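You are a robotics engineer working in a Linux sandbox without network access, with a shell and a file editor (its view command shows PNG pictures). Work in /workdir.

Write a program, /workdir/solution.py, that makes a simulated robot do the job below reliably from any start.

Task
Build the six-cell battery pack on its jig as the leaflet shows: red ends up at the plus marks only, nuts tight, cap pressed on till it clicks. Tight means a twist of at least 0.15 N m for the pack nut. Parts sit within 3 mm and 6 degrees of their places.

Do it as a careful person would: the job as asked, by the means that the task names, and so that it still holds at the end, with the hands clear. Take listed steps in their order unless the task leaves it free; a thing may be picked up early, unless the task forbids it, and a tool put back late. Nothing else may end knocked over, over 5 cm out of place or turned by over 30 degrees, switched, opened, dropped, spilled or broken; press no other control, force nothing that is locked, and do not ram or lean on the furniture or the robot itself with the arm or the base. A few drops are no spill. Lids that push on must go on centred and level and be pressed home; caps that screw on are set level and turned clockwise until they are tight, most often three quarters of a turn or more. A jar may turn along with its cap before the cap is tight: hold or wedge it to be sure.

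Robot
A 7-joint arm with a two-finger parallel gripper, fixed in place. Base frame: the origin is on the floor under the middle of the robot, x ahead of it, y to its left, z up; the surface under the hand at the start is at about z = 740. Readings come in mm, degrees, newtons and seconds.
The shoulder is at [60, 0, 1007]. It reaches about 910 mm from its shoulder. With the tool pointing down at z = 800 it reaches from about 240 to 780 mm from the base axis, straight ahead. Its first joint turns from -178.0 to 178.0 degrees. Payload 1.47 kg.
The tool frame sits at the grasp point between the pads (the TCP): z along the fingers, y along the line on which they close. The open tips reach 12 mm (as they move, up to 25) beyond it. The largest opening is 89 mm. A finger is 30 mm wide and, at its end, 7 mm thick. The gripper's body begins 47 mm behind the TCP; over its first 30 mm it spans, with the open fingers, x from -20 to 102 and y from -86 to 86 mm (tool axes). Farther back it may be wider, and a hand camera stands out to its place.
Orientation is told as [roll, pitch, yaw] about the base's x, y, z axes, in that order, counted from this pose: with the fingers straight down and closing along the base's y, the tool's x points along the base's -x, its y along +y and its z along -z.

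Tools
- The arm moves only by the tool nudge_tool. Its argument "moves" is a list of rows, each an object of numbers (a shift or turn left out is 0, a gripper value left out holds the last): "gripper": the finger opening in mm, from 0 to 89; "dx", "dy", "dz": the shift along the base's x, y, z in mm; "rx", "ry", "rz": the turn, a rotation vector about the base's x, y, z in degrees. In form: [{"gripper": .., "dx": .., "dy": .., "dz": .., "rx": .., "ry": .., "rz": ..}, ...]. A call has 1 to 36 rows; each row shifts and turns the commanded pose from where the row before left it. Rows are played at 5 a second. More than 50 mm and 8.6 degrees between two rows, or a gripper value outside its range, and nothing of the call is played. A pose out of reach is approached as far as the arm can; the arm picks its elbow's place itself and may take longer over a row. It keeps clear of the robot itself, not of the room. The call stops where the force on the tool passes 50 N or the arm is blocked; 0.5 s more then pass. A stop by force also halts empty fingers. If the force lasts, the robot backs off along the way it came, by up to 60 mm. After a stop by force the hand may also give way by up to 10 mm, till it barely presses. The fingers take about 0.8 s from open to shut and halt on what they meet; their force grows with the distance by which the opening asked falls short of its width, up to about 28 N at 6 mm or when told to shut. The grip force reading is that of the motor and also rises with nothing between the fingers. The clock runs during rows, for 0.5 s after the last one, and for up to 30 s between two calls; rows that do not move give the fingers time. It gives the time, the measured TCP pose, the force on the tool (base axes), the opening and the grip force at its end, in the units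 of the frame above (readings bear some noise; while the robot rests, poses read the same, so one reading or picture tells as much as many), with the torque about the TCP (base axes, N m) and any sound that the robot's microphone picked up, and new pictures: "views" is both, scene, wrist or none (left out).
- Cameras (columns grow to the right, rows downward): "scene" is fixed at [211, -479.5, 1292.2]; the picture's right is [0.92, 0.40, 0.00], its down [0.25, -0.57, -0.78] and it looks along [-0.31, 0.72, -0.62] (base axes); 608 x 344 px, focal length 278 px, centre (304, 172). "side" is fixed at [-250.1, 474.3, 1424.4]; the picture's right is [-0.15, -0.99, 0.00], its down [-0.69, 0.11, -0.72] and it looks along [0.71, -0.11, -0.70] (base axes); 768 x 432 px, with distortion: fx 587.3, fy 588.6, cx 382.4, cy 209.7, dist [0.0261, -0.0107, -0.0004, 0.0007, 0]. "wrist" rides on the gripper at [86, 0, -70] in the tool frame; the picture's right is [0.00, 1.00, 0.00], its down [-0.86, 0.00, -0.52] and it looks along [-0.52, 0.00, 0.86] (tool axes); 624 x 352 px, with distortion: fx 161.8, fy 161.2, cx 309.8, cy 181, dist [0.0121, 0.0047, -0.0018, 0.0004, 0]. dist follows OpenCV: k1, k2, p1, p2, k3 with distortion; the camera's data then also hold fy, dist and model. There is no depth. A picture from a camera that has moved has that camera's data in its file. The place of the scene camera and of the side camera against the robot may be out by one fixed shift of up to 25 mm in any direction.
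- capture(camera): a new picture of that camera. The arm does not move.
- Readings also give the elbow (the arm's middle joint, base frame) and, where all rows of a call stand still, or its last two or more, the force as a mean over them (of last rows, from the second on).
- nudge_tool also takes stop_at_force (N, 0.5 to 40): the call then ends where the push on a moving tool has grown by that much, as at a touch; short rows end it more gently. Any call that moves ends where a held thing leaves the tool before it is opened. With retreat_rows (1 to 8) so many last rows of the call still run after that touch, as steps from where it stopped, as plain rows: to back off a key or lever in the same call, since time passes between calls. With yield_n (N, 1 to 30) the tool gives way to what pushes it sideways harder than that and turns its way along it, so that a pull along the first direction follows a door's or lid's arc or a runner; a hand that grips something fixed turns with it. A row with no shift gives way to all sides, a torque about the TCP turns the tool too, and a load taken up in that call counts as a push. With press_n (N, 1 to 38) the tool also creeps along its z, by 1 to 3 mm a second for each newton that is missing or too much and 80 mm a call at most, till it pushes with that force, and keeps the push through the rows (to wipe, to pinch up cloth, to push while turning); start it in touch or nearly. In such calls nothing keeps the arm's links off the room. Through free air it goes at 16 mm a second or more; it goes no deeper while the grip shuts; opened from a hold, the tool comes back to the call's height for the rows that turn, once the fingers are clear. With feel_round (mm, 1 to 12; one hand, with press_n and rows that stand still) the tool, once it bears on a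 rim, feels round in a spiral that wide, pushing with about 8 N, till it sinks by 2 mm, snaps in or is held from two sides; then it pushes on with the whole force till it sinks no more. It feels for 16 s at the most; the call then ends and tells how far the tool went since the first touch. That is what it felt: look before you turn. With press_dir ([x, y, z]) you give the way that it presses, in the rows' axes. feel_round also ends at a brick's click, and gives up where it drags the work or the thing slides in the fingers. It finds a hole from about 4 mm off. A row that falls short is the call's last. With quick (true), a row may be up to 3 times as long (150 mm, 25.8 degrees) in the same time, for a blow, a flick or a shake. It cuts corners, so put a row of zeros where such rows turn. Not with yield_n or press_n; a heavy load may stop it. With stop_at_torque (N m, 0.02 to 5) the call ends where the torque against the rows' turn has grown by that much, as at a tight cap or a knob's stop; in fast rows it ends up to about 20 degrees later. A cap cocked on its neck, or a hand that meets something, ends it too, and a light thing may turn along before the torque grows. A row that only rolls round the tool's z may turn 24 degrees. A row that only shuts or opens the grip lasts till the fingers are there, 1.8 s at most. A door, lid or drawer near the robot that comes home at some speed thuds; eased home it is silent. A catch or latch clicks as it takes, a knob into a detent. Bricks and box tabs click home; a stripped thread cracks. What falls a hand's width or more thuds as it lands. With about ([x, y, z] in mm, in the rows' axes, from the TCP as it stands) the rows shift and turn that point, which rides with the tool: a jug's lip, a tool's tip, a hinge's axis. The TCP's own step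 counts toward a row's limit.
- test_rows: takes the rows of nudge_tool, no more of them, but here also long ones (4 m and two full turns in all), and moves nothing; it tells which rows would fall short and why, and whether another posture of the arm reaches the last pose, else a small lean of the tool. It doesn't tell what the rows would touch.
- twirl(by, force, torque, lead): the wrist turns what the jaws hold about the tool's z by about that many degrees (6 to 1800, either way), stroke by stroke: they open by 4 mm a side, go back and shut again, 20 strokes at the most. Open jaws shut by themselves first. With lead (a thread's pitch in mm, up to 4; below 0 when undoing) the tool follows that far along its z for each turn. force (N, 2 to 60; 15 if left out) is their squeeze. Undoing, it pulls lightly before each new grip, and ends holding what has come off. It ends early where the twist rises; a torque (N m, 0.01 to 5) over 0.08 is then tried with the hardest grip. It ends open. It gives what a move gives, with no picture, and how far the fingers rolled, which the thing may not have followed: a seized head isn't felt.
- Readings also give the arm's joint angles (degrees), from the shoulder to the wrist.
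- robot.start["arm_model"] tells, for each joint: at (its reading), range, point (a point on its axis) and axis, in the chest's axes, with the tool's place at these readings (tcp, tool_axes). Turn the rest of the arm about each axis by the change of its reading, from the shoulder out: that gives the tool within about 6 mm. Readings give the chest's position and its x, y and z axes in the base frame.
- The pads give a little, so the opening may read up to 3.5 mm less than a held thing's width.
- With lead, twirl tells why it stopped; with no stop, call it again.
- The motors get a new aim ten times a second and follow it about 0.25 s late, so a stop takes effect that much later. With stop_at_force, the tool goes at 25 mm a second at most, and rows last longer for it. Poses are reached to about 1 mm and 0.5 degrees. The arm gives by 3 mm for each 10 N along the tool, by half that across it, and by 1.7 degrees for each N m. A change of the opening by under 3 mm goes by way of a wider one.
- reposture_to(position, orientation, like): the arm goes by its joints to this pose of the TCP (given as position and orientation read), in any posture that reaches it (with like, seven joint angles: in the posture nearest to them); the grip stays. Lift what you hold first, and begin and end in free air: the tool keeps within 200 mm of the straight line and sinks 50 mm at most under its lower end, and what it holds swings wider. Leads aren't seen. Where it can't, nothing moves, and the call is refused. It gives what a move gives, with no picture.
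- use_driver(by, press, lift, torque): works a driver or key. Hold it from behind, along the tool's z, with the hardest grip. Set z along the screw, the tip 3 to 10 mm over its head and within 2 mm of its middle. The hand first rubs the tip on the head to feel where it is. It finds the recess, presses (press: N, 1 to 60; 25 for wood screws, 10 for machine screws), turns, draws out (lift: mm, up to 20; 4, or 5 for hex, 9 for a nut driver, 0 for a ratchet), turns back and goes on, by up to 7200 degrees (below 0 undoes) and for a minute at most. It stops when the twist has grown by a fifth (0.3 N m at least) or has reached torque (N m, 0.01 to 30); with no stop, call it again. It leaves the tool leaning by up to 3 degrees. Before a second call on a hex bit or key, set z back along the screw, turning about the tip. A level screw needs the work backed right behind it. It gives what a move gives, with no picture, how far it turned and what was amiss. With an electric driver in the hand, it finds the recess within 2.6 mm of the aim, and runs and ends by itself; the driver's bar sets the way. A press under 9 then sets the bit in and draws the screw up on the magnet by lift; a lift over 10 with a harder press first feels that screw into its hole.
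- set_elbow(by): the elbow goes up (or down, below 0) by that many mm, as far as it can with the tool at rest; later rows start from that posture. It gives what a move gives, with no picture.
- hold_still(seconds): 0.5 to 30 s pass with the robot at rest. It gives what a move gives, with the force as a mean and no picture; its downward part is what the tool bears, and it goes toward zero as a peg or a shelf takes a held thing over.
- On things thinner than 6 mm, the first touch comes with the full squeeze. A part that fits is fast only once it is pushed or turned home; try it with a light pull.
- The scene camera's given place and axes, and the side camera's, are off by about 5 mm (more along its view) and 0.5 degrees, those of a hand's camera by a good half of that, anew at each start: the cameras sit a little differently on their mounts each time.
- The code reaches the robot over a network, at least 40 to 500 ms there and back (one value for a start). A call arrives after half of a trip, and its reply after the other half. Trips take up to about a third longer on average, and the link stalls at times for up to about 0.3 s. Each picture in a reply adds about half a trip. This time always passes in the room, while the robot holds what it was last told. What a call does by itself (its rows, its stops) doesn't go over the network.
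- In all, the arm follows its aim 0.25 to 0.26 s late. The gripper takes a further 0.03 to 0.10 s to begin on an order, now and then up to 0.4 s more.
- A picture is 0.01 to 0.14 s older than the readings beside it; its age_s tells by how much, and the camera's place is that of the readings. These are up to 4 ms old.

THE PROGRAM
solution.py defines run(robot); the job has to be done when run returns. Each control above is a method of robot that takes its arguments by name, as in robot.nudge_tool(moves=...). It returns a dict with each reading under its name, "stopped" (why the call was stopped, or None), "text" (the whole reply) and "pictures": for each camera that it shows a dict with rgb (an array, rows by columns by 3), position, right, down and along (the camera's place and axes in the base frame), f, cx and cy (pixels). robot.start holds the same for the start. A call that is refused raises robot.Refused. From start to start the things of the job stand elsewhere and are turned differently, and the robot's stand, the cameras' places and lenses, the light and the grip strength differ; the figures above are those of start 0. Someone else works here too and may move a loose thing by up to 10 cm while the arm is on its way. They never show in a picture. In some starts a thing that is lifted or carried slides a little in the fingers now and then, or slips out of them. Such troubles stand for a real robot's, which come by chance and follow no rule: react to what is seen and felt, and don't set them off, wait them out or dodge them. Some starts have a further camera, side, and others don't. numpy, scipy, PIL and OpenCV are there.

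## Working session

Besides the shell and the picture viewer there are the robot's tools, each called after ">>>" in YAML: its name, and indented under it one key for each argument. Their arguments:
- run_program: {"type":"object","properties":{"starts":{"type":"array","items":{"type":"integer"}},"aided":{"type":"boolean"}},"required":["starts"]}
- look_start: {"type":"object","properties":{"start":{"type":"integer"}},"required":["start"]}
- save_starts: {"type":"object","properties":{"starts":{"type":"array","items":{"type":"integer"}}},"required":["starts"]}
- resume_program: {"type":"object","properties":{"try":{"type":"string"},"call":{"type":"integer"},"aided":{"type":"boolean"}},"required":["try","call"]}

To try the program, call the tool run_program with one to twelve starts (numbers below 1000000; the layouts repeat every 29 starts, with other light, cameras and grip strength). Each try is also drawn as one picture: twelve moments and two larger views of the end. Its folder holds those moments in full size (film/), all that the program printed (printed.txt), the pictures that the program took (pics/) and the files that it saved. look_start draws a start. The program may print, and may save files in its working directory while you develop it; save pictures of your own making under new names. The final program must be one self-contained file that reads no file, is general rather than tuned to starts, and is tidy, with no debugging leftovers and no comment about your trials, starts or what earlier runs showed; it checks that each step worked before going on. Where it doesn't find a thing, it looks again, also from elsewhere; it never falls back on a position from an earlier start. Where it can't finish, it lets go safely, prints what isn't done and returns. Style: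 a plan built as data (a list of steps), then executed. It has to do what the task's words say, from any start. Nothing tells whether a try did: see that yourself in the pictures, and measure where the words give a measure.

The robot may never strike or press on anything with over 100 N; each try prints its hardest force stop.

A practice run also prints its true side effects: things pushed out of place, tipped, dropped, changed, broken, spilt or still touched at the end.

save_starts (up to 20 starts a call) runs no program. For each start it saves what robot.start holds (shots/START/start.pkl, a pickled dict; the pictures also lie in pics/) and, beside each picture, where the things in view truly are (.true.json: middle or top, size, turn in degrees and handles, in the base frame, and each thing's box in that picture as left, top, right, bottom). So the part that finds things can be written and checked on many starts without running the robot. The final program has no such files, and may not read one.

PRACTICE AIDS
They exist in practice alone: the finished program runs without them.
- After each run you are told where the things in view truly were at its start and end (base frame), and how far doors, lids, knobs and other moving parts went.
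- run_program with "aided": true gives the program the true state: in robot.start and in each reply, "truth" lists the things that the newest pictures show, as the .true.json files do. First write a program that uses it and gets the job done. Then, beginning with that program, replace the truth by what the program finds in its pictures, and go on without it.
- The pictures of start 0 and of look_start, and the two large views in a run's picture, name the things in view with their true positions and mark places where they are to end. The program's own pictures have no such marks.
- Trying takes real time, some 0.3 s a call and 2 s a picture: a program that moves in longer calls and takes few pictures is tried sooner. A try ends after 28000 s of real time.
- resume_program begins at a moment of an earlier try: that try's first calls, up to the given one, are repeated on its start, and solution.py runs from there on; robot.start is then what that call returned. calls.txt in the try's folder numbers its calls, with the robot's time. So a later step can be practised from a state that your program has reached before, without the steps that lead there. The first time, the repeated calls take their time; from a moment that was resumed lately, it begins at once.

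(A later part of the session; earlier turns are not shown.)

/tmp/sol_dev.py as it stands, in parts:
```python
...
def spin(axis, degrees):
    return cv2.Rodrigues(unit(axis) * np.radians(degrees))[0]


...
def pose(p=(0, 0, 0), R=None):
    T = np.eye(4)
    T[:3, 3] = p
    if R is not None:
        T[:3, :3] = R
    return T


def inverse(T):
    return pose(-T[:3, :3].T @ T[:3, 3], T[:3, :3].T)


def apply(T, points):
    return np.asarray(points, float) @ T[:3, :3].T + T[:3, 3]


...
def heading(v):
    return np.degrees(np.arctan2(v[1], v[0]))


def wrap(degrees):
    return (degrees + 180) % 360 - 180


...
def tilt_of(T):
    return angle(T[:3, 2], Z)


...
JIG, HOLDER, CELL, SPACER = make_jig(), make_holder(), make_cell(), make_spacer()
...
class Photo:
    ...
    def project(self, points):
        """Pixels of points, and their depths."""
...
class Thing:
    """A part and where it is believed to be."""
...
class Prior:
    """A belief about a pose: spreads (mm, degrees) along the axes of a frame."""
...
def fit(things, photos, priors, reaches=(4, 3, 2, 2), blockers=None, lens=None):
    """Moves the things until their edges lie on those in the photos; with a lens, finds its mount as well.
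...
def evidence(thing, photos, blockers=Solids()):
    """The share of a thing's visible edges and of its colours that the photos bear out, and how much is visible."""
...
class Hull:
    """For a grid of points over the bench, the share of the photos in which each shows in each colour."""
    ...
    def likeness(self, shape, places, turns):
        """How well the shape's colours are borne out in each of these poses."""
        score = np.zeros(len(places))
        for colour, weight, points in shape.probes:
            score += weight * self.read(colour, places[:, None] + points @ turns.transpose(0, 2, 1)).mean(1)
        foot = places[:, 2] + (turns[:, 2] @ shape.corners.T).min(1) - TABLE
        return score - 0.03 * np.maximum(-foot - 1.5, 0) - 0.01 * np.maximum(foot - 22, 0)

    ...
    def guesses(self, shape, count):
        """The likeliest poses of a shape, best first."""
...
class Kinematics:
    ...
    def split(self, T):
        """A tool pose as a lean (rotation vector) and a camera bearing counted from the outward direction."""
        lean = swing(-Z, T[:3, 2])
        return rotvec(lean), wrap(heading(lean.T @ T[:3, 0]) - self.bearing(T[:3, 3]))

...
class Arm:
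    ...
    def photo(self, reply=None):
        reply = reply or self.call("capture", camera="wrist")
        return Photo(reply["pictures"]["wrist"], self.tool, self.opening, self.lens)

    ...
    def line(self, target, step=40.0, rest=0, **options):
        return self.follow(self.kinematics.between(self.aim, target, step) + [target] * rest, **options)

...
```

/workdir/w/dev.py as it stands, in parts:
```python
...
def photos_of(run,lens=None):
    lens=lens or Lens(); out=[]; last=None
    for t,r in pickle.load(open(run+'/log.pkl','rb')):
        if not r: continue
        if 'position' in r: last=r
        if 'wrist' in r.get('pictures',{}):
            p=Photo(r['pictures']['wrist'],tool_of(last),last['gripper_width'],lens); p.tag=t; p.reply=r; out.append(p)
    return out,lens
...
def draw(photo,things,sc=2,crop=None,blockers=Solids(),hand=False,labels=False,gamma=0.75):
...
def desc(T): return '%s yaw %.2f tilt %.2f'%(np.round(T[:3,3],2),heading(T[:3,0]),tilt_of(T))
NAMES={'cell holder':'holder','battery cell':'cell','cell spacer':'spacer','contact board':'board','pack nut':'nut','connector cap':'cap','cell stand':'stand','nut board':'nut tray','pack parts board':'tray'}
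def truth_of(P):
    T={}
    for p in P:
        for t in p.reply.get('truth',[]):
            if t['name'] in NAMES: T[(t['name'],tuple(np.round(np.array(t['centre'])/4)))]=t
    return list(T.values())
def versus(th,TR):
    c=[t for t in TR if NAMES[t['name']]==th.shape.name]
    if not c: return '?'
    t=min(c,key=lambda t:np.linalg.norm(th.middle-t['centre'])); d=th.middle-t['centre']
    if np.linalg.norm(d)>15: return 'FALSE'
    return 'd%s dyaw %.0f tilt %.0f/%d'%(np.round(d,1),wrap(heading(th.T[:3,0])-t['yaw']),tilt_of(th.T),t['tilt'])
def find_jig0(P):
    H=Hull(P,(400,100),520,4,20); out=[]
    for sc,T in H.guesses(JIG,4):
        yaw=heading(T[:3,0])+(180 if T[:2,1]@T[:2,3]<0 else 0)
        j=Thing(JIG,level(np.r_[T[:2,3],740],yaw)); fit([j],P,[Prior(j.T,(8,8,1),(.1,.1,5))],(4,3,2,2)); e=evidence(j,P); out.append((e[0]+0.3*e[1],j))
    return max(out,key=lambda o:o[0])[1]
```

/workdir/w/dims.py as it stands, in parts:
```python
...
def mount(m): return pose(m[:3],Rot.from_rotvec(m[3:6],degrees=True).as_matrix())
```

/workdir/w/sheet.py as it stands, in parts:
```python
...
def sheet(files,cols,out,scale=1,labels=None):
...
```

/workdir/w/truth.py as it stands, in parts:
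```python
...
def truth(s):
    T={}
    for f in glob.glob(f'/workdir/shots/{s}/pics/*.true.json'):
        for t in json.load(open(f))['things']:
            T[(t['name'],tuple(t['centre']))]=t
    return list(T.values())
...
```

```bash
cd /workdir && cat src/d_arm.py && cat w/mk.sh w/hook.py w/xp.py w/dev.py w/t1.py w/t2.py w/e11.py
```

```text
# ---------------------------------------------------------------- the arm

TOOL_DOWN = np.diag([-1.0, 1.0, -1.0])
CAMERA = np.array([86.0, 0.0, -70.0])


class Trouble(Exception):
    """A step didn't go as intended."""


def hand_axes(bearing, pitch=0.0, roll=0.0):
    """Tool axes with the camera toward the bearing; pitch lifts the camera (31 makes it look straight down)."""
    return spin(Z, bearing + 180) @ spin(Y, pitch) @ spin(X, roll) @ TOOL_DOWN


class Kinematics:
    def __init__(self, start):
        model = start["arm_model"]
        chest = np.array(start["chest position"], float)
        self.at = np.array(model["at"], float)
        self.range = np.array(model["range"], float)
        self.points = np.array(model["point"], float) + chest
        self.axes = unit(model["axis"])
        u, _, vt = np.linalg.svd(np.array(model["tool_axes"], float).T)
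        self.tcp = pose(np.array(model["tcp"]) + chest, u @ vt)
        self.shoulder = self.points[0]
        self.cross = np.array([np.cross(np.eye(3), a) for a in self.axes])

    def forward(self, joints):
        """Tool poses, and the joints' points and axes, for rows of joint angles."""
        turns = np.radians(joints - self.at)
        R, p = np.tile(np.eye(3), (len(joints), 1, 1)), np.zeros((len(joints), 3))
        points, axes = [], []
        for i, K in enumerate(self.cross):
            points.append(R @ self.points[i] + p)
            axes.append(R @ self.axes[i])
            a = turns[:, i, None, None]
            R = R @ (np.eye(3) + np.sin(a) * K + (1 - np.cos(a)) * (K @ K))
            p = points[-1] - R @ self.points[i]
        return R @ self.tcp[:3, :3], R @ self.tcp[:3, 3] + p, np.stack(points, 1), np.stack(axes, 1)

    def bearing(self, p):
        return heading(p[:2] - self.shoulder[:2])

    def solve(self, poses):
        """Elbow-up joint angles for the poses, and how many degrees each has to spare (below 0: out of reach)."""
        poses = np.array(poses).reshape(-1, 4, 4)
        wrist = poses[:, :3, 3] - 150 * poses[:, :3, 2] - self.shoulder
        joints = np.tile([0.0, 10.0, 0.0, 110.0, 0.0, 60.0, 0.0], (len(poses), 1))
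        joints[:, 0] = np.degrees(np.arctan2(wrist[:, 1], wrist[:, 0]))
        joints[:, 6] = wrap(joints[:, 0] - np.degrees(np.arctan2(poses[:, 1, 0], poses[:, 0, 0])))
        free = [0, 1, 3, 4, 5, 6]
        for _ in range(25):
            R, p, points, axes = self.forward(joints)
            miss = np.c_[(poses[:, :3, 3] - p) / 300, Rotation.from_matrix(poses[:, :3, :3] @ R.transpose(0, 2, 1)).as_rotvec()]
            J = np.concatenate([np.cross(axes, p[:, None] - points) / 300, axes], 2)[:, free]
            step = np.linalg.solve(J @ J.transpose(0, 2, 1) + 1e-3 * np.eye(6), J @ miss[..., None])[..., 0]
            joints[:, free] += np.degrees(step / np.maximum(1, np.abs(step).max(1, keepdims=True) / 0.4))
        joints[:, 6] = wrap(joints[:, 6])
        spare = np.minimum(joints - self.range[:, 0], self.range[:, 1] - joints)
        spare[:, 3] = np.minimum(joints[:, 3] - 25, spare[:, 3] + 5)
        return joints, np.where(np.linalg.norm(miss, axis=1) < 0.004, spare.min(1), -90)

    def split(self, T):
        """A tool pose as a lean (rotation vector) and a camera bearing counted from the outward direction."""
        lean = swing(-Z, T[:3, 2])
        return rotvec(lean), wrap(heading(lean.T @ T[:3, 0]) - self.bearing(T[:3, 3]))

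    def between(self, A, B, step=40.0, turn=7.5):
        """Poses from A to B on a straight line; the wrist turns the way round that keeps off its stop."""
        (lean_a, roll_a), (lean_b, roll_b) = self.split(A), self.split(B)
        start = self.bearing(A[:3, 3]) + roll_a
        sweep = wrap(self.bearing(B[:3, 3]) - self.bearing(A[:3, 3])) + roll_b - roll_a
        if abs(wrap(sweep)) < 20:
            sweep = wrap(sweep)
        n = int(np.ceil(max(1, gap(A, B)[0] / step, (abs(sweep) + np.linalg.norm(lean_b - lean_a)) / turn)))
        return [pose(A[:3, 3] + t * (B[:3, 3] - A[:3, 3]),
                     cv2.Rodrigues(np.radians(lean_a + t * (lean_b - lean_a)))[0] @ hand_axes(start + t * sweep))
                for t in np.arange(1, n + 1) / n]


class Arm:
    """The robot's controls, with the pose last commanded kept beside the pose read."""

    def __init__(self, robot):
        self.robot = robot
        self.reading = robot.start
        self.kinematics = Kinematics(robot.start)
        self.lens = Lens()
        self.aim, self.trust = self.tool, 1
        self.heard = ""

    @property
    def tool(self):
        R = Rotation.from_euler("xyz", self.reading["orientation"], degrees=True).as_matrix()
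        return pose(self.reading["position"], R @ TOOL_DOWN)

    @property
    def opening(self):
        return self.reading["gripper_width"]

    def call(self, name, **arguments):
        try:
            reply = getattr(self.robot, name)(**arguments)
        except self.robot.Refused as refusal:
            raise Trouble(f"{name} was refused: {refusal}") from None
        if "position" in reply:
            self.reading = reply
            self.heard += " ".join(line for line in reply["text"].splitlines() if line.startswith("sound"))
        return reply

    def lose_aim(self):
        self.aim, self.trust = self.tool, 1

    def photo(self, reply=None):
        reply = reply or self.call("capture", camera="wrist")
        return Photo(reply["pictures"]["wrist"], self.tool, self.opening, self.lens)

    def rows(self, poses):
        rows = []
        for A, B in zip([self.aim] + poses, poses):
            values = np.r_[B[:3, 3].round(1) - A[:3, 3].round(1), rotvec(B[:3, :3] @ A[:3, :3].T)]
            rows.append(dict(zip(("dx", "dy", "dz", "rx", "ry", "rz"), map(float, values.round(4)))))
        return rows

    def follow(self, poses, grip=None, **options):
        """Plays the poses in order; tells whether the last was reached without a stop."""
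        for first in range(0, len(poses), 36):
            part = poses[first:first + 36]
            rows = self.rows(part)
            if grip is not None:
                rows[0]["gripper"] = float(grip)
            reply = self.call("nudge_tool", moves=rows, **options)
            if reply["stopped"] or "out of reach" in reply["text"]:
                nearest = min([self.aim] + part, key=lambda T: gap(T, self.tool)[0] + gap(T, self.tool)[1])
                way = unit(part[-1][:3, 3] - self.aim[:3, 3])
                self.aim = shifted(nearest, way * (way @ (self.tool[:3, 3] - nearest[:3, 3])))
                if not reply["stopped"] or max(gap(self.aim, self.tool)) > 3:
                    self.lose_aim()
                return False
            self.aim = part[-1]
        return True

    def line(self, target, step=40.0, rest=0, **options):
        return self.follow(self.kinematics.between(self.aim, target, step) + [target] * rest, **options)

    def grip(self, opening, rows=1):
        self.call("nudge_tool", moves=[{"gripper": float(opening)}] * rows)
        return self.opening
#!/bin/bash
cat /workdir/src/*.py /workdir/w/hook.py /workdir/w/xp.py /workdir/w/$1 > /workdir/solution.py


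import pickle as _pickle
class Spy:
    """dev only: logs every call"""
    def __init__(s,robot):
        s._r=robot; s.start=robot.start; s.Refused=robot.Refused; s.log=[('start',robot.start)]; s.tag=''; s.verbose=False
    def __getattr__(s,name):
        f=getattr(s._r,name)
        def g(**k):
            r=f(**k); r['_call']=(name,{a:b for a,b in k.items() if a!='moves'},len(k.get('moves',[]))); s.log.append((s.tag,r))
            if s.verbose and 'position' in r:
                std=('time_s','position','orientation','force','wrist_torque','gripper_width','grasp_force','joint angles','stopped','text','pictures','elbow','chest position','chest axes','truth','arm_model','_call','mean force',"joints allow a turn about the tool's z of")
                print('#%d'%(len(s.log)-1),s.tag,name[:5],r['time_s'],r['position'],r['orientation'],'F',r.get('mean force',r['force']),'T',r['wrist_torque'],'w',r['gripper_width'],r['grasp_force'],(r['stopped'] or '')[:70],{a:b for a,b in r.items() if a not in std} or '')
            return r
        return g
    def save(s): _pickle.dump(s.log,open('log.pkl','wb'))
def desc(T): return '%s yaw %.2f tilt %.2f'%(np.round(T[:3,3],2),heading(T[:3,0]),tilt_of(T))
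def run(robot):
    spy=Spy(robot)
    try: experiment(spy)
    finally: spy.save()
def resume(spy,s=0,mount=((-0.03,0.65,5.15),(-0.10,-0.16,0.026))):
    import pickle
    st=pickle.load(open('/workdir/shots/%d/start.pkl'%s,'rb'))
    spy.start=dict(st,**{k:v for k,v in spy.start.items() if k!='pictures'})
    arm=Arm(spy)
    arm.lens.mount=pose(mount[0],Rotation.from_rotvec(mount[1],degrees=True).as_matrix())
    return arm
def tr(r,keys): return [(t['name'][:9],t['centre'],t['yaw'],t['tilt']) for t in r.get('truth',[]) if any(k in t['name'] for k in keys)]
def show(r,keys=('pack nut','contact','cap')): print('>>',' | '.join(l for l in r['text'].splitlines() if not l.startswith(('chest','elbow','truth','force','grasp_f'))),'\n   ',tr(r,keys))
from load import *
from scipy.spatial.transform import Rotation as Rot
R0=np.diag([-1.,1.,-1.])
def tool_of(r): return pose(r['position'],Rot.from_euler('xyz',r['orientation'],degrees=True).as_matrix()@R0)
def photos_of(run,lens=None):
    lens=lens or Lens(); out=[]; last=None
    for t,r in pickle.load(open(run+'/log.pkl','rb')):
        if not r: continue
        if 'position' in r: last=r
        if 'wrist' in r.get('pictures',{}):
            p=Photo(r['pictures']['wrist'],tool_of(last),last['gripper_width'],lens); p.tag=t; p.reply=r; out.append(p)
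    return out,lens
PAL=np.array([[255,0,0],[255,128,0],[255,255,0],[0,200,0],[0,0,255],[0,0,0],[220,220,220],[160,150,110],[110,140,160],[255,0,255]],np.uint8)
def draw(photo,things,sc=2,crop=None,blockers=Solids(),hand=False,labels=False,gamma=0.75):
    im=PAL[photo.labels] if labels else (255*(photo.rgb/255.)**gamma).astype(np.uint8)
    im=cv2.resize(im[:,:,::-1],None,fx=sc,fy=sc,interpolation=cv2.INTER_NEAREST if labels else cv2.INTER_CUBIC)
    if hand:
        cs,_=cv2.findContours(cv2.resize(photo.hand.astype(np.uint8),None,fx=sc,fy=sc,interpolation=0),cv2.RETR_LIST,cv2.CHAIN_APPROX_NONE); cv2.drawContours(im,cs,-1,(255,0,255),1)
    for t in things:
        rows=t.shape.outline(apply(inverse(t.T),photo.eye)); px,seen=photo.shows(apply(t.T,rows[:,:3]),t.solids+blockers)
        for u,v in px[seen]:
            cv2.circle(im,(int(((u+.5)*sc-.5)*16),int(((v+.5)*sc-.5)*16)),14,(0,255,0),-1,cv2.LINE_AA,4)
    if crop is not None:
        if len(crop)==2:
            u,v=photo.project(np.array(crop[0],float))[0]; h=crop[1]
            return cv2.getRectSubPix(im,(int(2*h*sc),int(2*h*sc)),(float(np.clip(u,0,623)*sc),float(np.clip(v,0,351)*sc)))
        im=im[int(crop[1]*sc):int(crop[3]*sc),int(crop[0]*sc):int(crop[2]*sc)].copy()
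    return im
def desc(T): return '%s yaw %.2f tilt %.2f'%(np.round(T[:3,3],2),heading(T[:3,0]),tilt_of(T))
NAMES={'cell holder':'holder','battery cell':'cell','cell spacer':'spacer','contact board':'board','pack nut':'nut','connector cap':'cap','cell stand':'stand','nut board':'nut tray','pack parts board':'tray'}
def truth_of(P):
    T={}
    for p in P:
        for t in p.reply.get('truth',[]):
            if t['name'] in NAMES: T[(t['name'],tuple(np.round(np.array(t['centre'])/4)))]=t
    return list(T.values())
def versus(th,TR):
    c=[t for t in TR if NAMES[t['name']]==th.shape.name]
    if not c: return '?'
    t=min(c,key=lambda t:np.linalg.norm(th.middle-t['centre'])); d=th.middle-t['centre']
    if np.linalg.norm(d)>15: return 'FALSE'
    return 'd%s dyaw %.0f tilt %.0f/%d'%(np.round(d,1),wrap(heading(th.T[:3,0])-t['yaw']),tilt_of(th.T),t['tilt'])
def find_jig0(P):
    H=Hull(P,(400,100),520,4,20); out=[]
    for sc,T in H.guesses(JIG,4):
        yaw=heading(T[:3,0])+(180 if T[:2,1]@T[:2,3]<0 else 0)
        j=Thing(JIG,level(np.r_[T[:2,3],740],yaw)); fit([j],P,[Prior(j.T,(8,8,1),(.1,.1,5))],(4,3,2,2)); e=evidence(j,P); out.append((e[0]+0.3*e[1],j))
    return max(out,key=lambda o:o[0])[1]
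from dev import *
from truth import *
import time
ims=[]
for s in range(29):
    d=start(s); lens=Lens(); p=Photo(d['pictures']['wrist'],tool_of(d),d['gripper_width'],lens)
    t=time.time(); H=Hull([p],(400,100),520,4,20); g=H.guesses(JIG,4); out=[]
    for sc,T in g:
        j=Thing(JIG,level(np.r_[T[:2,3],740],heading(T[:3,0]))); fit([j],[p],[Prior(j.T,(8,8,1),(.1,.1,5))],(4,3,2,2)); out.append('%.2f %s %d %s'%(sc,j.T[:2,3].round(),heading(j.T[:3,0]),np.round(evidence(j,[p])[:2],2)))
    print(s,'%.1fs'%(time.time()-t),' | '.join(out[:3]))
from dev import *
import time
for run in sorted(glob.glob('../runs/01[56]_*')):
    if len(sys.argv)>1 and run.split('start')[1] not in sys.argv[1:]: continue
    P,lens=photos_of(run); TR=truth_of(P); jig=find_jig0(P[-4:]); t=time.time()
    fit([jig],P,[Prior(jig.T,(8,8,1),(.1,.1,5))],(6,5,4,3,2,2),lens=lens)
    H=Hull(P,jig.T[:3,3],400,4); print('==',run,desc(jig.T),lens.mount[:3,3].round(1),len(TR),'%.1fs'%(time.time()-t))
    for shape,n in ((HOLDER,1),(SPACER,1),(BOARD,1),(CELL,6),(CAP,1),(NUT,2)):
        t=time.time(); out=[]
        for sc,T in H.guesses(shape,n+(8 if shape is NUT else 4)):
            th=Thing(shape,T); fit([th],P,[Prior(T,4,8)],(4,3,2,2)); e=evidence(th,P); out.append((e[0],sc,e,th))
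        out.sort(key=lambda o:-o[0]*max(o[1],0.01)**.5)
        print(' ',shape.name,'%.1fs'%(time.time()-t),' | '.join('%.2f %.2f %.2f %s'%(sc,e[0],e[1],versus(th,TR)) for _,sc,e,th in (out[:n+1] if n<6 else out[4:7])))
def experiment(spy):
    arm=Arm(spy); K=arm.kinematics
    P=[arm.photo(spy.start)]
    def view(c,b,pitch):
        R=hand_axes(b,pitch); return pose(np.array(c)-R@CAMERA,R)
    def findjig():
        H=Hull(P,(400,100),520,4,20); out=[]
        for sc,T in H.guesses(JIG,4):
            yaw=heading(T[:3,0])+(180 if T[:2,1]@T[:2,3]<0 else 0)
            j=Thing(JIG,level(np.r_[T[:2,3],740],yaw)); fit([j],P,[Prior(j.T,(8,8,1),(.1,.1,5))],(4,3,2,2)); e=evidence(j,P); out.append((e[0]+0.3*e[1],j))
        return max(out,key=lambda o:o[0])
    e,jig=findjig(); print(e,desc(jig.T))
    b=K.bearing(arm.tool[:3,3])
    arm.line(shifted(arm.aim,Z*(1040-arm.aim[2,3]))) if 0 else arm.follow([shifted(arm.aim,Z*(1040-arm.aim[2,3])*t) for t in (0.5,1)])
    b=float(np.clip(b,-20,50)); T=pose(K.shoulder*(1,1,0)+400*(spin(Z,b)@X)+1020*Z,hand_axes(b+90,20)); q,sp=K.solve(T)
    o=Rotation.from_matrix(T[:3,:3]@TOOL_DOWN).as_euler('xyz',degrees=True)
    r=arm.call('reposture_to',position=T[:3,3].tolist(),orientation=o.tolist(),like=q[0].tolist()); arm.aim=T
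    if e<0.7:
        P.append(arm.photo()); e,jig=findjig(); print(e,desc(jig.T))
    yaw=heading(jig.T[:3,0]); spy.tag='survey'
    for x,y,z,side,pitch in ((-130,-100,310,180,25),(-130,-30,310,180,25),(-10,-20,300,180,15),(-10,-90,300,180,15),(130,-100,310,0,25),(130,-30,310,0,25),(70,10,200,0,0),(-70,10,200,180,0)):
        T=view(apply(jig.T,(x,y,z)),yaw+side,pitch); q,sp=K.solve(T)
        ok=arm.line(T,rest=1); arm.photo()
```

```bash
cd /workdir && cat w/load.py w/truth.py w/view.py w/sheet.py w/lg.py w/e4.py w/e7.py w/e8.py w/e9.py; ls runs | tail -30; ls shots/0 shots/0/pics; cat shots/0/pics/*scene*.true.json | head -c 3000
```

```text
import glob,sys,pickle,cv2,numpy as np
def source(upto='z'):
    return ''.join(open(f).read() for f in sorted(glob.glob('/workdir/src/*.py')) if f.split('/')[-1][0]<=upto)
open('/tmp/sol_dev.py','w').write(source()); sys.path.insert(0,'/tmp'); sys.path.insert(0,'/workdir/w')
from sol_dev import *
from sheet import sheet
import json,glob,pickle,numpy as np,os
def truth(s):
    T={}
    for f in glob.glob(f'/workdir/shots/{s}/pics/*.true.json'):
        for t in json.load(open(f))['things']:
            T[(t['name'],tuple(t['centre']))]=t
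    return list(T.values())
def start(s): return pickle.load(open(f'/workdir/shots/{s}/start.pkl','rb'))
if __name__=='__main__':
  for s in range(29):
    d=start(s)
    print('==',s,d['position'],d['orientation'],d['joint angles'],list(d['pictures']),d['chest position'])
    for t in sorted(truth(s),key=lambda t:t['name']):
        if any(k in t['name'] for k in('motor','propel')):continue
        print('   ',t['name'],[int(x) for x in t['centre']],int(t['yaw']),t['tilt'],'r=%d'%np.hypot(*t['centre'][:2]),end=';')
    print()
import sys,pickle,cv2,numpy as np
sys.path.insert(0,'/workdir/w')
from sheet import sheet
def pics(run,cam='wrist'):
    L=pickle.load(open(run+'/log.pkl','rb'))
    return [(t,r,r['pictures'][cam]) for t,r in L if r and cam in r.get('pictures',{})]
if __name__=='__main__':
    P=pics(sys.argv[1],sys.argv[2]); idx=eval(sys.argv[3]); sc=float(sys.argv[5])
    idx=[i for i in idx if i<len(P)]
    crop=eval(sys.argv[6]) if len(sys.argv)>6 else None
    ims=[P[i][2]['rgb'][:,:,::-1] for i in idx]
    if crop: ims=[m[crop[1]:crop[3],crop[0]:crop[2]] for m in ims]
    sheet([np.ascontiguousarray(m) for m in ims],int(sys.argv[4]),'/workdir/w/a.png',sc,['%d %s'%(i,P[i][0]) for i in idx]); print(len(P))
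import sys,cv2,numpy as np
def sheet(files,cols,out,scale=1,labels=None):
    ims=[]
    for i,f in enumerate(files):
        im=cv2.imread(f) if isinstance(f,str) else f.copy()
        if scale!=1: im=cv2.resize(im,None,fx=scale,fy=scale,interpolation=cv2.INTER_CUBIC if scale>1 else cv2.INTER_AREA)
        t=labels[i] if labels else (f[-32:] if isinstance(f,str) else str(i))
        cv2.putText(im,t,(3,13),0,0.45,(0,255,255),1)
        ims.append(im)
    h=max(i.shape[0] for i in ims);w=max(i.shape[1] for i in ims)
    rows=(len(ims)+cols-1)//cols
    S=np.zeros((rows*h,cols*w,3),np.uint8)
    for k,im in enumerate(ims):
        r,c=divmod(k,cols);S[r*h:r*h+im.shape[0],c*w:c*w+im.shape[1]]=im
    cv2.imwrite(out,S)
if __name__=='__main__':
    sheet(sys.argv[4:],int(sys.argv[2]),sys.argv[1],float(sys.argv[3]))
import sys,pickle,numpy as np
L=pickle.load(open(sys.argv[1]+'/log.pkl','rb'))
for i in eval(sys.argv[2]):
    if i>=len(L): break
    t,r=L[i]
    if 'position' in r: print(i,t,r.get('_call'),r['time_s'],r['position'],r['orientation'],r.get('mean force',r['force']),r['gripper_width'],[round(j) for j in r['joint angles']],(r.get('stopped') or '')[:60])
    else: print(i,t,r.get('_call'))
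def experiment(spy):
    arm=Arm(spy); K=arm.kinematics
    def look(c,b,pitch=30):
        R=hand_axes(b,pitch); arm.line(pose(np.array(c,float)-R@CAMERA,R),rest=1); return arm.photo()
    T=pose((340,380,1000),hand_axes(135,0)); q,sp=K.solve(T); print(np.round(q),sp)
    r=arm.call('reposture_to',position=[340,380,1000],orientation=[0,0,-45],like=q[0].tolist()); print(r['text']); arm.aim=T
    P=[look((300,420,1010),135),look((280,400,930),135,15),look((330,330,920),135,35),look((380,400,1010),45,10),look((400,360,1010),-45),look((380,330,930),-45,15),look((330,420,940),-45,35),look((250,500,950),-45,35)]
    print(arm.reading['joint angles'],np.round(K.solve(arm.aim)[0]))
    jig=Thing(JIG,level((342.7,399.6,740),-45)); holder=Thing(HOLDER,level((413,462,740),134)); spacer=Thing(SPACER,level((254,302,755),-47)); board=Thing(BOARD,level((209,259,755),-47))
    cells=[Thing(CELL,level(p)) for p in((341,594,775),(231,642,775),(173,461,780))]+[Thing(CELL,pose(p,spin(X,180))) for p in ((136,498,780),(209,498,780),(246,535,780))]
    nuts=[Thing(NUT,level((545,406,740)))]; cap=Thing(CAP,level((425,131,740),-177))
    th=[jig,holder,spacer,board]+cells+nuts
    print(fit(th,P,[Prior(t.T,(5,5,2),(.2,.2,3)) for t in th],(6,5,4,3,2,2,2),lens=arm.lens)[-7:].round(3),arm.lens.mount[:3,3],rotvec(arm.lens.mount[:3,:3]))
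    for t in th: print(t.shape.name,desc(t.T),np.round(evidence(t,P),2))
    spy.verbose=True
    def up(z=900): arm.line(pose(np.r_[arm.aim[:2,3],z],arm.aim[:3,:3]))
    def over(T,z=900,**k): up(z); arm.line(pose(np.r_[T[:2,3],z],T[:3,:3]),**k)
    def inhand(t,G,target=None):
        ph=arm.photo(); t.T=ph.tool@inverse(G); T0=t.T
        fit([t],[ph],[Prior(T0,(2,.5,2),(1,3,1),ph.tool[:3,:3])],(5,4,3,2,2))
        print('inhand',t.shape.name,np.round(ph.tool[:3,:3].T@(t.T[:3,3]-T0[:3,3]),2),np.round(ph.tool[:3,:3].T@rotvec(t.T[:3,:3]@T0[:3,:3].T),2),np.round(evidence(t,[ph]),2))
        return inverse(t.T)@ph.tool
    def pick(t,G,w):
        T=t.T@G; spy.tag='pick '+t.shape.name; spy.verbose=False
        over(T,grip=w); arm.line(shifted(T,25*Z)); arm.line(T,step=5,stop_at_force=4); G=inverse(t.T)@arm.tool; spy.verbose=True; arm.grip(0,2); spy.verbose=False
        arm.line(shifted(T,25*Z),step=8); up(); return inhand(t,G)
    def put(t,G,goal,entry,w):
        spy.tag='put '+t.shape.name
        over(goal@G); arm.line(shifted(goal@G,(entry+8)*Z)); G=inhand(t,G); T=goal@G; print('target',np.round(T[:3,3],1)); spy.verbose=True
        arm.line(shifted(T,(entry+3)*Z),step=2)
        arm.line(shifted(T,-3*Z),step=2,stop_at_force=6); print('  err',np.round(arm.tool[:3,3]-T[:3,3],1))
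        if arm.tool[2,3]-T[2,3]>3:
            arm.photo()
            arm.follow([arm.aim]*3,press_n=10,feel_round=3,press_dir=[0,0,-1]); arm.lose_aim(); print('  err',np.round(arm.tool[:3,3]-T[:3,3],1))
        arm.photo(); arm.grip(w); spy.verbose=False; up(); t.T=goal; ph=arm.photo()
        fit([t],[ph],[Prior(goal,2,1)],(4,3,2,2)); print('placed',desc(inverse(jig.T)@t.T),np.round(evidence(t,[ph]),2))
    G=pose((0,0,10+25),hand_axes(0,12))
    G=pick(holder,G,50); put(holder,G,jig.T@pose((0,0,8)),12,45)
    for c,sl in zip(cells,(0,2,4,1,3,5)):
        flip=c.T[2,2]<0; F=pose(R=spin(X,180)) if flip else np.eye(4)
        c.T=level(c.T[:3,3],-45)@F
        G=pick(c,inverse(F)@pose((0,0,35),hand_axes(0,0)),40); put(c,G,jig.T@pose((SLOTS[sl],0,8+3+35))@F,23,30)
    print('CALLS',len(spy.log)-1)
    G=pick(spacer,pose((0,0,25),hand_axes(0,0)),48); put(spacer,G,jig.T@pose((0,0,8+60)),27,45)
    print('CALLS',len(spy.log)-1)
    G=pick(board,pose((0,0,25+5),hand_axes(0,0)),25); put(board,G,jig.T@pose((0,0,8+73)),14,25)
    spy.call=None; arm.call('capture',camera='side')
def experiment(spy):
    arm=resume(spy); K=arm.kinematics
    def up(z=900): arm.line(pose(np.r_[arm.aim[:2,3],z],arm.aim[:3,:3]))
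    def over(T,z=900,**k): up(z); arm.line(pose(np.r_[T[:2,3],z],T[:3,:3]),**k)
    r=arm.call('twirl',by=600,force=20,torque=0.22,lead=0.8); arm.lose_aim(); show(r)
    over(pose((423,276,900),hand_axes(-45)),grip=40)
    nut=Thing(NUT,pose((423.74,275.1,740.9),swing(Z,(-0.0774434,0.09730348,0.99223715))))
    R=swing(Z,nut.T[:3,2])@hand_axes(-45); a=nut.T[:3,2]
    T=pose(nut.T[:3,3]+a*31,R); arm.line(shifted(T,25*a)); spy.verbose=True; arm.line(T,step=3,stop_at_force=4); arm.photo(); arm.grip(0,2); arm.photo(); G=inverse(nut.T)@arm.tool; up(); ph=arm.photo()
    nut.T=ph.tool@inverse(G); T0=nut.T; fit([nut],[ph],[Prior(T0,(2,.5,1),(1,3,1),ph.tool[:3,:3])],(5,4,3,2,2)); G=inverse(nut.T)@ph.tool; print('inhand',desc(inverse(G)))
    jig=level((342.94,399.09,740),-45); S=jig@pose((-82,0,8+87))
    T=pose(S[:3,3]+Z*G[2,3],hand_axes(135)); over(T); arm.line(shifted(T,10*Z),rest=1); arm.photo()
    print('T',T[:3,3])
    arm.line(shifted(T,-12*Z),step=1,stop_at_force=3); arm.photo(); spy.verbose=False
    for by in (1800,1800,1800):
        r=arm.call('twirl',by=by,force=20,torque=0.25,lead=0.8); arm.lose_aim(); show(r)
        if r['stopped']: break
    S=jig@pose((82,0,8+87)); T=pose(np.r_[S[:2,3],856],hand_axes(135)); over(T,grip=36); arm.line(T,rest=1)
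    r=arm.call('twirl',by=900,force=20,torque=0.25,lead=0.8); arm.lose_aim(); show(r); show(arm.call('capture',camera='wrist'))
    up(); print(len(spy.log)-1)
def experiment(spy):
    arm=resume(spy); K=arm.kinematics
    def up(z=900): arm.line(pose(np.r_[arm.aim[:2,3],z],arm.aim[:3,:3]))
    def over(T,z=900,**k): up(z); arm.line(pose(np.r_[T[:2,3],z],T[:3,:3]),**k)
    over(pose((425,131,900),hand_axes(3)),grip=40)
    P=[]
    for b,pitch,z in((3,0,830),(3,0,800),(90,0,800),(3,0,790)):
        arm.line(pose((425,131,z),hand_axes(b,pitch)),rest=1); P.append(arm.photo())
    cap=Thing(CAP,level((425,131,740),3))
    fit([cap],P,[Prior(cap.T,(5,5,.3),(.2,.2,5))],(6,5,4,3,2,2)); print(desc(cap.T),evidence(cap,P))
    T=cap.T@pose((0,0,31),hand_axes(0)); arm.line(shifted(T,15*Z)); arm.line(T,step=3,stop_at_force=4); spy.verbose=True; arm.grip(0,2); G=inverse(cap.T)@arm.tool; arm.photo(); up(); ph=arm.photo()
    cap.T=ph.tool@inverse(G); T0=cap.T; fit([cap],[ph],[Prior(T0,(2,.5,1),(1,3,1),ph.tool[:3,:3])],(5,4,3,2,2)); print('inhand',desc(inverse(G)),desc(inverse(ph.tool)@cap.T));G=inverse(cap.T)@ph.tool
    spy.verbose=False
    jig=level((342.94,399.09,740),-45); board=Thing(BOARD,jig@pose((0,0,82)))
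    T=board.T@pose((0,0,16.5))@G; over(T); arm.line(shifted(T,12*Z),rest=1); ph=arm.photo()
    fit([board],[ph],[Prior(board.T,(1,1,.3),(.2,.2,.5))],(3,2,2),blockers=[Solids()]); print(desc(inverse(jig)@board.T))
    T=board.T@pose((0,0,16.5))@G; print('T',T[:3,3]); spy.verbose=True
    arm.line(shifted(T,3*Z),step=2); arm.line(shifted(T,-16*Z),step=1,stop_at_force=4); show(arm.call('capture',camera='wrist'),['cap'])
    for k in range(10):
        arm.line(shifted(arm.aim,-1.2*Z),rest=2); show(arm.reading,['cap'])
        if arm.reading['force'][2]>30: break
    show(arm.call('capture',camera='wrist'),['cap'])
    arm.grip(30); up(); show(arm.call('capture',camera='wrist'),['cap'])
def experiment(spy):
    arm=resume(spy); K=arm.kinematics
    def up(z=900): arm.line(pose(np.r_[arm.aim[:2,3],z],arm.aim[:3,:3]))
    def over(T,z=900,**k): up(z); arm.line(pose(np.r_[T[:2,3],z],T[:3,:3]),**k)
    spy.verbose=True
    for k in range(12):
        arm.line(shifted(arm.aim,-1.0*Z),rest=2); print(tr(arm.reading,['cap']))
        if 'sound' in arm.reading['text']: show(arm.reading)
        if arm.reading['force'][2]>28: break
    arm.line(shifted(arm.aim,14*Z),step=1,rest=2);  print(tr(arm.reading,['cap','holder']))
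    arm.line(shifted(arm.aim,-5*Z),step=1,rest=2)
    arm.grip(30); up(); print(tr(arm.call('capture',camera='wrist'),['cap']))
    jig=level((342.94,399.09,740),-45);S=jig@pose((82,0,8+87)); T=pose(np.r_[S[:2,3],854],hand_axes(45)); over(T,grip=36); arm.line(T,rest=1); arm.grip(0,2)
    for k in range(8):
        arm.follow([pose(arm.aim[:3,3],spin(Z,-2)@arm.aim[:3,:3])]*6); print(tr(arm.reading,['pack nut','holder']))
    for tq in (0.3,0.4,0.6,0.9):
        r=arm.call('twirl',by=200,force=20,torque=tq,lead=0.8); show(r)
003_start2
004_start0
005_start0
006_start10
007_start0
008_start0
009_start0
010_start0
011_start0
012_start0
013_start0
014_start1
014_start13
014_start2
014_start26
014_start6
015_start19
015_start24
015_start5
016_start11
016_start12
016_start14
016_start17
016_start2
016_start26
016_start27
shots/0:
pics
start.pkl

shots/0/pics:
000_scene.json
000_scene.png
000_scene.true.json
000_side.json
000_side.png
000_side.true.json
000_wrist.json
000_wrist.png
000_wrist.true.json
{"time_s": 0.0, "things": [{"name": "cell holder", "centre": [413.0, 462.0, 783.0], "size": [186.0, 30.0, 87.0], "yaw": 134.0, "tilt": 0, "foot_top_z": [740.0, 827.0], "box": [440, 121, 493, 171]}, {"name": "battery cell", "centre": [136.0, 498.0, 780.0], "size": [21.0, 21.0, 70.0], "yaw": -45.0, "tilt": 180, "foot_top_z": [745.0, 815.0], "box": [382, 114, 390, 129]}, {"name": "battery cell", "centre": [173.0, 461.0, 780.0], "size": [21.0, 21.0, 70.0], "yaw": -45.0, "tilt": 0, "foot_top_z": [745.0, 815.0], "box": [389, 120, 398, 136]}, {"name": "battery cell", "centre": [231.0, 642.0, 775.0], "size": [21.0, 21.0, 70.0], "yaw": -150.0, "tilt": 0, "foot_top_z": [740.0, 810.0], "box": [411, 104, 420, 122]}, {"name": "battery cell", "centre": [209.0, 498.0, 780.0], "size": [21.0, 21.0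, 70.0], "yaw": -45.0, "tilt": 180, "foot_top_z": [745.0, 815.0], "box": [401, 117, 411, 133]}, {"name": "battery cell", "centre": [341.0, 594.0, 775.0], "size": [21.0, 21.0, 70.0], "yaw": 63.0, "tilt": 0, "foot_top_z": [740.0, 810.0], "box": [439, 114, 450, 133]}, {"name": "battery cell", "centre": [246.0, 535.0, 780.0], "size": [21.0, 21.0, 70.0], "yaw": -45.0, "tilt": 180, "foot_top_z": [745.0, 815.0], "box": [413, 115, 422, 131]}, {"name": "cell spacer", "centre": [254.0, 302.0, 760.0], "size": [186.0, 30.0, 10.0], "yaw": -47.0, "tilt": 0, "foot_top_z": [755.0, 765.0], "box": [389, 147, 433, 184]}, {"name": "contact board", "centre": [209.0, 259.0, 763.0], "size": [186.0, 30.0, 17.0], "yaw": -47.0, "tilt": 0, "foot_top_z": [755.0, 772.0], "box": [374, 152, 415, 189]}, {"name": "pack nut", "centre": [423.0, 276.0, 747.0], "size": [23.0, 23.0, 13.0], "yaw": -124.0, "tilt": 7, "foot_top_z": [739.0, 755.0], "box": [462, 182, 472, 189]}, {"name": "pack nut", "centre": [545.0, 406.0, 746.0], "size": [23.0, 23.0, 13.0], "yaw": -143.0, "tilt": 0, "foot_top_z": [740.0, 753.0], "box": [503, 168, 513, 174]}, {"name": "connector cap", "centre": [425.0, 131.0, 748.0], "size": [22.0, 14.0, 16.0], "yaw": -177.0, "tilt": 0, "foot_top_z": [740.0, 756.0], "box": [463, 216, 474, 225]}, {"name": "red motor arm", "centre": [493.0, 44.0, 770.0], "size": [104.0, 28.0, 30.0], "yaw": -45.0, "tilt": 0, "foot_top_z": [755.0, 786.0], "box": [483, 235, 530, 274]}, {"name": "yellow motor arm", "centre": [539.0, 90.0, 770.0], "size": [104.0, 28.0, 30.0], "yaw": -45.0, "tilt": 0, "foot_top_z": [755.0, 786.0], "box": [502, 227, 551, 264]}, {"name": "nut board", "centre": [454.0, 253.0, 747.0], "size": [56.0, 170.0, 15.0], "yaw": -45.0, "tilt": 0, "foot_top_z": [740.0, 755.0], "box": [448, 181, 508,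 210]}, {"name": "yellow propeller", "centre": [593.0, 143.0, 750.0], "size": [96.0, 15.0, 9.0], "yaw": -47.0, "tilt": 0, "foot_top_z": [746.0, 755.0], "box": [527, 222, 564, 254]}]}
```

View /workdir/start0/pics/000_side.png

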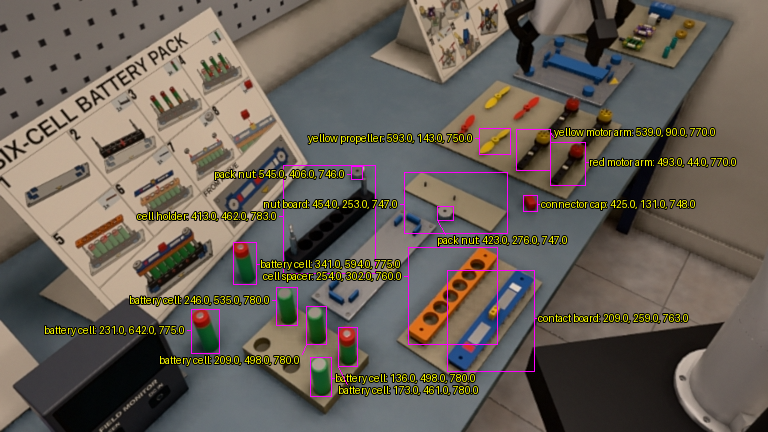

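```bash
cd /workdir/w && cat > t3.py <<'E'
from dev import *
import time
for run in sorted(glob.glob('../runs/01[56]_*')):
    if len(sys.argv)>1 and run.split('start')[1] not in sys.argv[1:]: continue
    P,lens=photos_of(run); TR=truth_of(P); jig=find_jig0(P[-4:]); t=time.time()
    fit([jig],P,[Prior(jig.T,(8,8,1),(.1,.1,5))],(6,5,4,3,2,2),lens=lens)
    H=Hull(P,jig.T[:3,3],400,4); print('==',run,desc(jig.T),lens.mount[:3,3].round(1),len(TR),'%.1fs'%(time.time()-t))
    cells=[Thing(CELL,pose(t['centre'],spin(X,t['tilt']))) for t in TR if t['name']=='battery cell']
    for c in cells:
        print('  true',apply(inverse(jig.T),c.middle).round(),int(tilt_of(c.T)),'%.2f'%H.likeness(CELL,c.T[None,:3,3],c.T[None,:3,:3])[0],np.round(evidence(c,P),2))
    for sc,T in H.guesses(CELL,9):
        th=Thing(CELL,T); fit([th],P,[Prior(T,4,8)],(4,3,2,2)); e=evidence(th,P); print('   ','%.2f'%sc,apply(inverse(jig.T),T[:3,3]).round(),int(tilt_of(T)),np.round(e,2),versus(th,TR))
    sheet([draw(p,cells,1) for p in P[1:5]],2,'a.png')
E
python3 t3.py 19 2
```

```text
== ../runs/015_start19 [426.09 -60.   741.76] yaw -89.90 tilt 0.08 [-2.2  0.7  1.3] 15 1.7s
  true [-210.  -54.   38.] 180 0.45 [  0.57   0.84 185.99]
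  true [-101.  -51.   33.] 0 0.50 [  0.56   0.92 410.73]
  true [-220. -105.   32.] 0 0.48 [  0.58   1.   170.1 ]
  true [-158.   -3.   39.] 180 0.47 [  0.44   0.78 269.67]
  true [-210.   50.   37.] 0 0.69 [  0.54   0.82 197.3 ]
  true [-158.   49.   39.] 180 0.51 [  0.41   0.78 286.31]
    0.87 [-212. -100.   38.] 5 [  0.74   0.95 172.79] d[ 1.6 -1.2  2.9] dyaw 32 tilt 1/0
    0.66 [-95. -47.  33.] 8 [  0.77   1.   412.91] d[ 1.2 -0.3  2. ] dyaw 50 tilt 0/0
    0.61 [-213.   58.   22.] 116 [  0.3    0.28 204.67] FALSE
    0.61 [-207.  -54.   43.] 6 [  0.55   0.36 191.73] d[0.3 0.3 1.2] dyaw 79 tilt 3/180
    0.53 [-220. -103.   14.] 90 [2.100e-01 3.200e-01 2.221e+02] FALSE
    0.52 [-227.  216.   42.] 112 [  0.45   0.38 120.44] FALSE
    0.50 [-245.  216.   50.] 21 [  0.46   0.18 161.71] FALSE
    0.50 [-197.  214.   35.] 79 [  0.44   0.35 179.09] FALSE
    0.49 [-159.   52.   31.] 76 [2.5000e-01 2.3000e-01 4.0515e+02] d[ 6.2  3.8 -8.7] dyaw 43 tilt 83/180
== ../runs/016_start2 [484.98 399.35 739.84] yaw -45.09 tilt 0.02 [ 0.4  2.2 -1.2] 15 1.5s
  true [-217.  -78.   41.] 180 0.45 [  0.58   0.89 189.49]
  true [-152. -137.   35.] 0 0.35 [  0.67   0.85 228.8 ]
  true [-278.  -61.   35.] 0 0.58 [  0.68   0.86 214.18]
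  true [-164.  -25.   41.] 180 0.38 [  0.58   0.75 227.01]
  true [-333.  -52.   35.] 0 0.63 [  0.47   0.84 180.93]
  true [-165.   26.   41.] 180 0.50 [  0.51   0.76 246.16]
    0.92 [-269.  -62.   36.] 5 [  0.68   0.67 202.44] d[ 0.6 -0.2 -7.7] dyaw -165 tilt 2/0
    0.88 [-324.  -51.   41.] 2 [  0.62   0.77 186.14] d[ 1.   0.5 -2.2] dyaw -48 tilt 2/0
    0.75 [-344.  -49.   18.] 102 [  0.34   0.34 215.78] FALSE
    0.61 [-161.   24.   39.] 176 [  0.6    0.73 250.8 ] d[ 1.1 -0.5  0.6] dyaw 56 tilt 180/180
    0.61 [-404.  -56.    8.] 89 [  0.29   0.45 100.26] FALSE
    0.57 [-90. 262.  42.] 110 [3.6000e-01 5.2000e-01 3.8568e+02] FALSE
    0.53 [-76. 264.  40.] 78 [3.2000e-01 6.4000e-01 4.3761e+02] FALSE
    0.51 [-162.  -26.   35.] 178 [  0.49   0.54 252.68] d[ 0.4 -0.2 -8.7] dyaw 50 tilt 177/180
    0.50 [-90. 275.  35.] 101 [3.600e-01 5.900e-01 3.933e+02] FALSE
```

View /workdir/w/a.png

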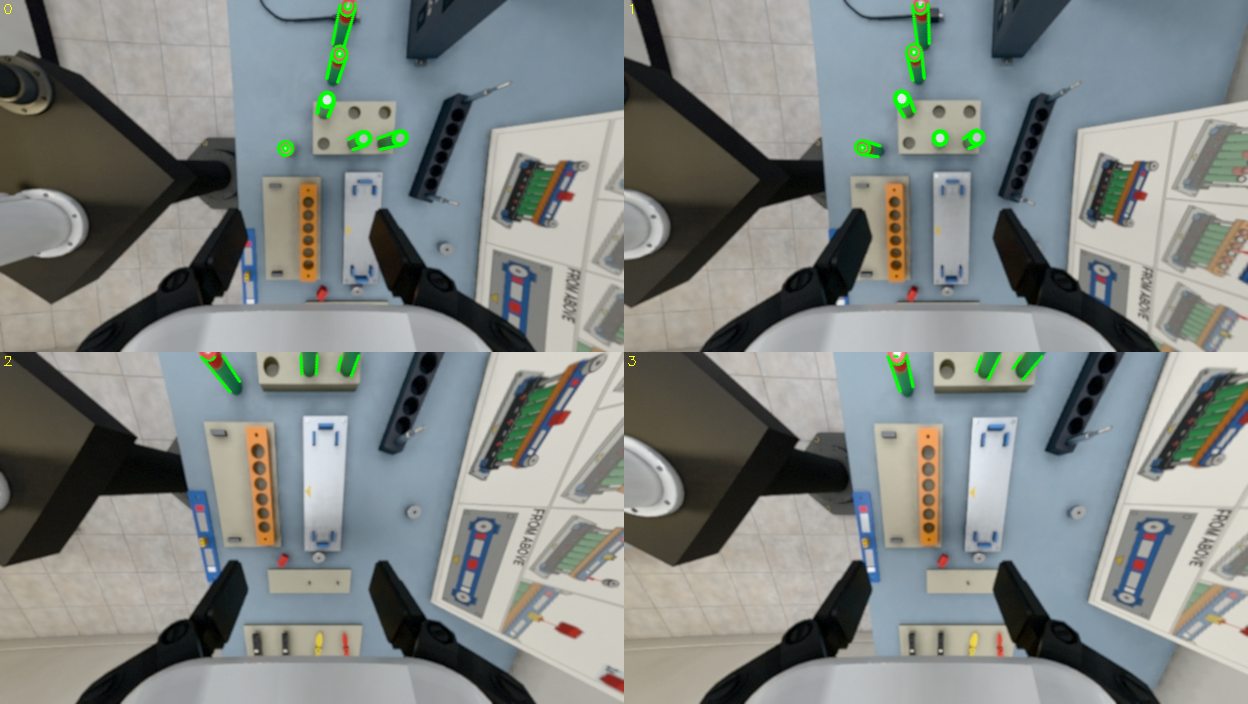

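```bash
cd /workdir/w && cat >> dev.py <<'E'
def ortho(photo,T,xs,ys,z,res=0.5):
    gx,gy=np.meshgrid(np.arange(xs[0],xs[1],res),np.arange(ys[1],ys[0],-res))
    px,_=photo.project(apply(T,np.stack([gx,gy,0*gx+z],-1)))
    im=cv2.remap(photo.rgb,px[...,0].astype(np.float32),px[...,1].astype(np.float32),cv2.INTER_CUBIC)[:,:,::-1].copy()
    for x in range(int(np.ceil(xs[0]/50))*50,xs[1],50):
        cv2.line(im,(int((x-xs[0])/res),0),(int((x-xs[0])/res),6),(0,255,255)); cv2.putText(im,str(x),(int((x-xs[0])/res)+2,26),0,0.35,(0,255,255))
    for y in range(int(np.ceil(ys[0]/50))*50,ys[1],50):
        cv2.line(im,(0,int((ys[1]-y)/res)),(6,int((ys[1]-y)/res)),(0,255,255)); cv2.putText(im,str(y),(8,int((ys[1]-y)/res)+4),0,0.35,(0,255,255))
    return im
E
cat > t4.py <<'E'
from dev import *
ims=[]
for run in ['../runs/016_start2','../runs/016_start17']:
    P,lens=photos_of(run); TR=truth_of(P); jig=find_jig0(P[-4:])
    fit([jig],P,[Prior(jig.T,(8,8,1),(.1,.1,5))],(6,5,4,3,2,2),lens=lens)
    for t in TR:
        if NAMES[t['name']] in('stand','tray','nut tray','spacer','board'): print(t['name'],apply(inverse(jig.T),t['centre']).round(1),round(wrap(t['yaw']-heading(jig.T[:3,0]))),t['size'])
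    ims+=[ortho(P[4],jig.T,(-125,125),(-190,-30),15),ortho(P[5],jig.T,(100,260),(-130,110),15,0.75),ortho(P[2],jig.T,(-260,-100),(-120,120),20,0.75)]
S=np.vstack([np.hstack([im[:320] for im in ims[:3]]),np.hstack([im[:320] for im in ims[3:]])]); cv2.imwrite('a.png',S)
E
python3 t4.py; python3 - <<'E'
import sys; sys.path.insert(0,'/workdir/w')
from truth import *
for s in range(29):
    T=truth(s); print(s,[ (t['name'][:5],t['centre'][:2],t['yaw']) for t in T if t['name'] in('cell stand','nut board','pack parts board')], sorted(t['tilt'] for t in T if t['name']=='battery cell')) if s%4==0 else 0
E
```

```text
cell spacer [  -0.3 -104.2   20.2] 0 [186.0, 30.0, 10.0]
contact board [  91.8 -224.2    8.2] 0 [186.0, 30.0, 17.0]
pack parts board [  -0.2 -135.3    7.2] 0 [210.0, 110.0, 15.0]
cell stand [-190.6  -26.    10.2] 0 [88.0, 140.0, 20.0]
nut board [181.3 -25.4   7.1] 0 [56.0, 170.0, 15.0]
cell spacer [  7.3 -98.7  19.3] 1 [186.0, 30.0, 10.0]
contact board [  65.9 -157.4   21.3] 177 [186.0, 30.0, 17.0]
pack parts board [   8.7 -129.8    6.3] 1 [210.0, 110.0, 15.0]
cell stand [-190.   -25.8    9.3] 0 [88.0, 140.0, 20.0]
nut board [182.  -25.9   6.3] 0 [56.0, 170.0, 15.0]
0 [('nut b', [454.0, 253.0], -45.0)] [0, 0, 0, 180, 180, 180]
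4 [('nut b', [454.0, 253.0], -45.0)] [0, 0, 0, 180, 180, 180]
8 [('pack ', [292.0, 359.0], -44.0), ('nut b', [525.0, 324.0], -45.0), ('cell ', [186.0, 543.0], -41.0)] [0, 0, 0, 180, 180, 180]
12 [] []
16 [('nut b', [450.0, -292.0], -90.0), ('pack ', [330.0, -131.0], -94.0)] [0, 0, 0, 180, 180, 180]
20 [('pack ', [437.0, 259.0], -51.0), ('nut b', [631.0, 218.0], -45.0)] [0, 0, 0, 180, 180, 180]
24 [] [0, 0, 0, 180, 180, 180]
28 [('nut b', [450.0, -242.0], -90.0)] [0, 0, 0, 180, 180, 180]
```

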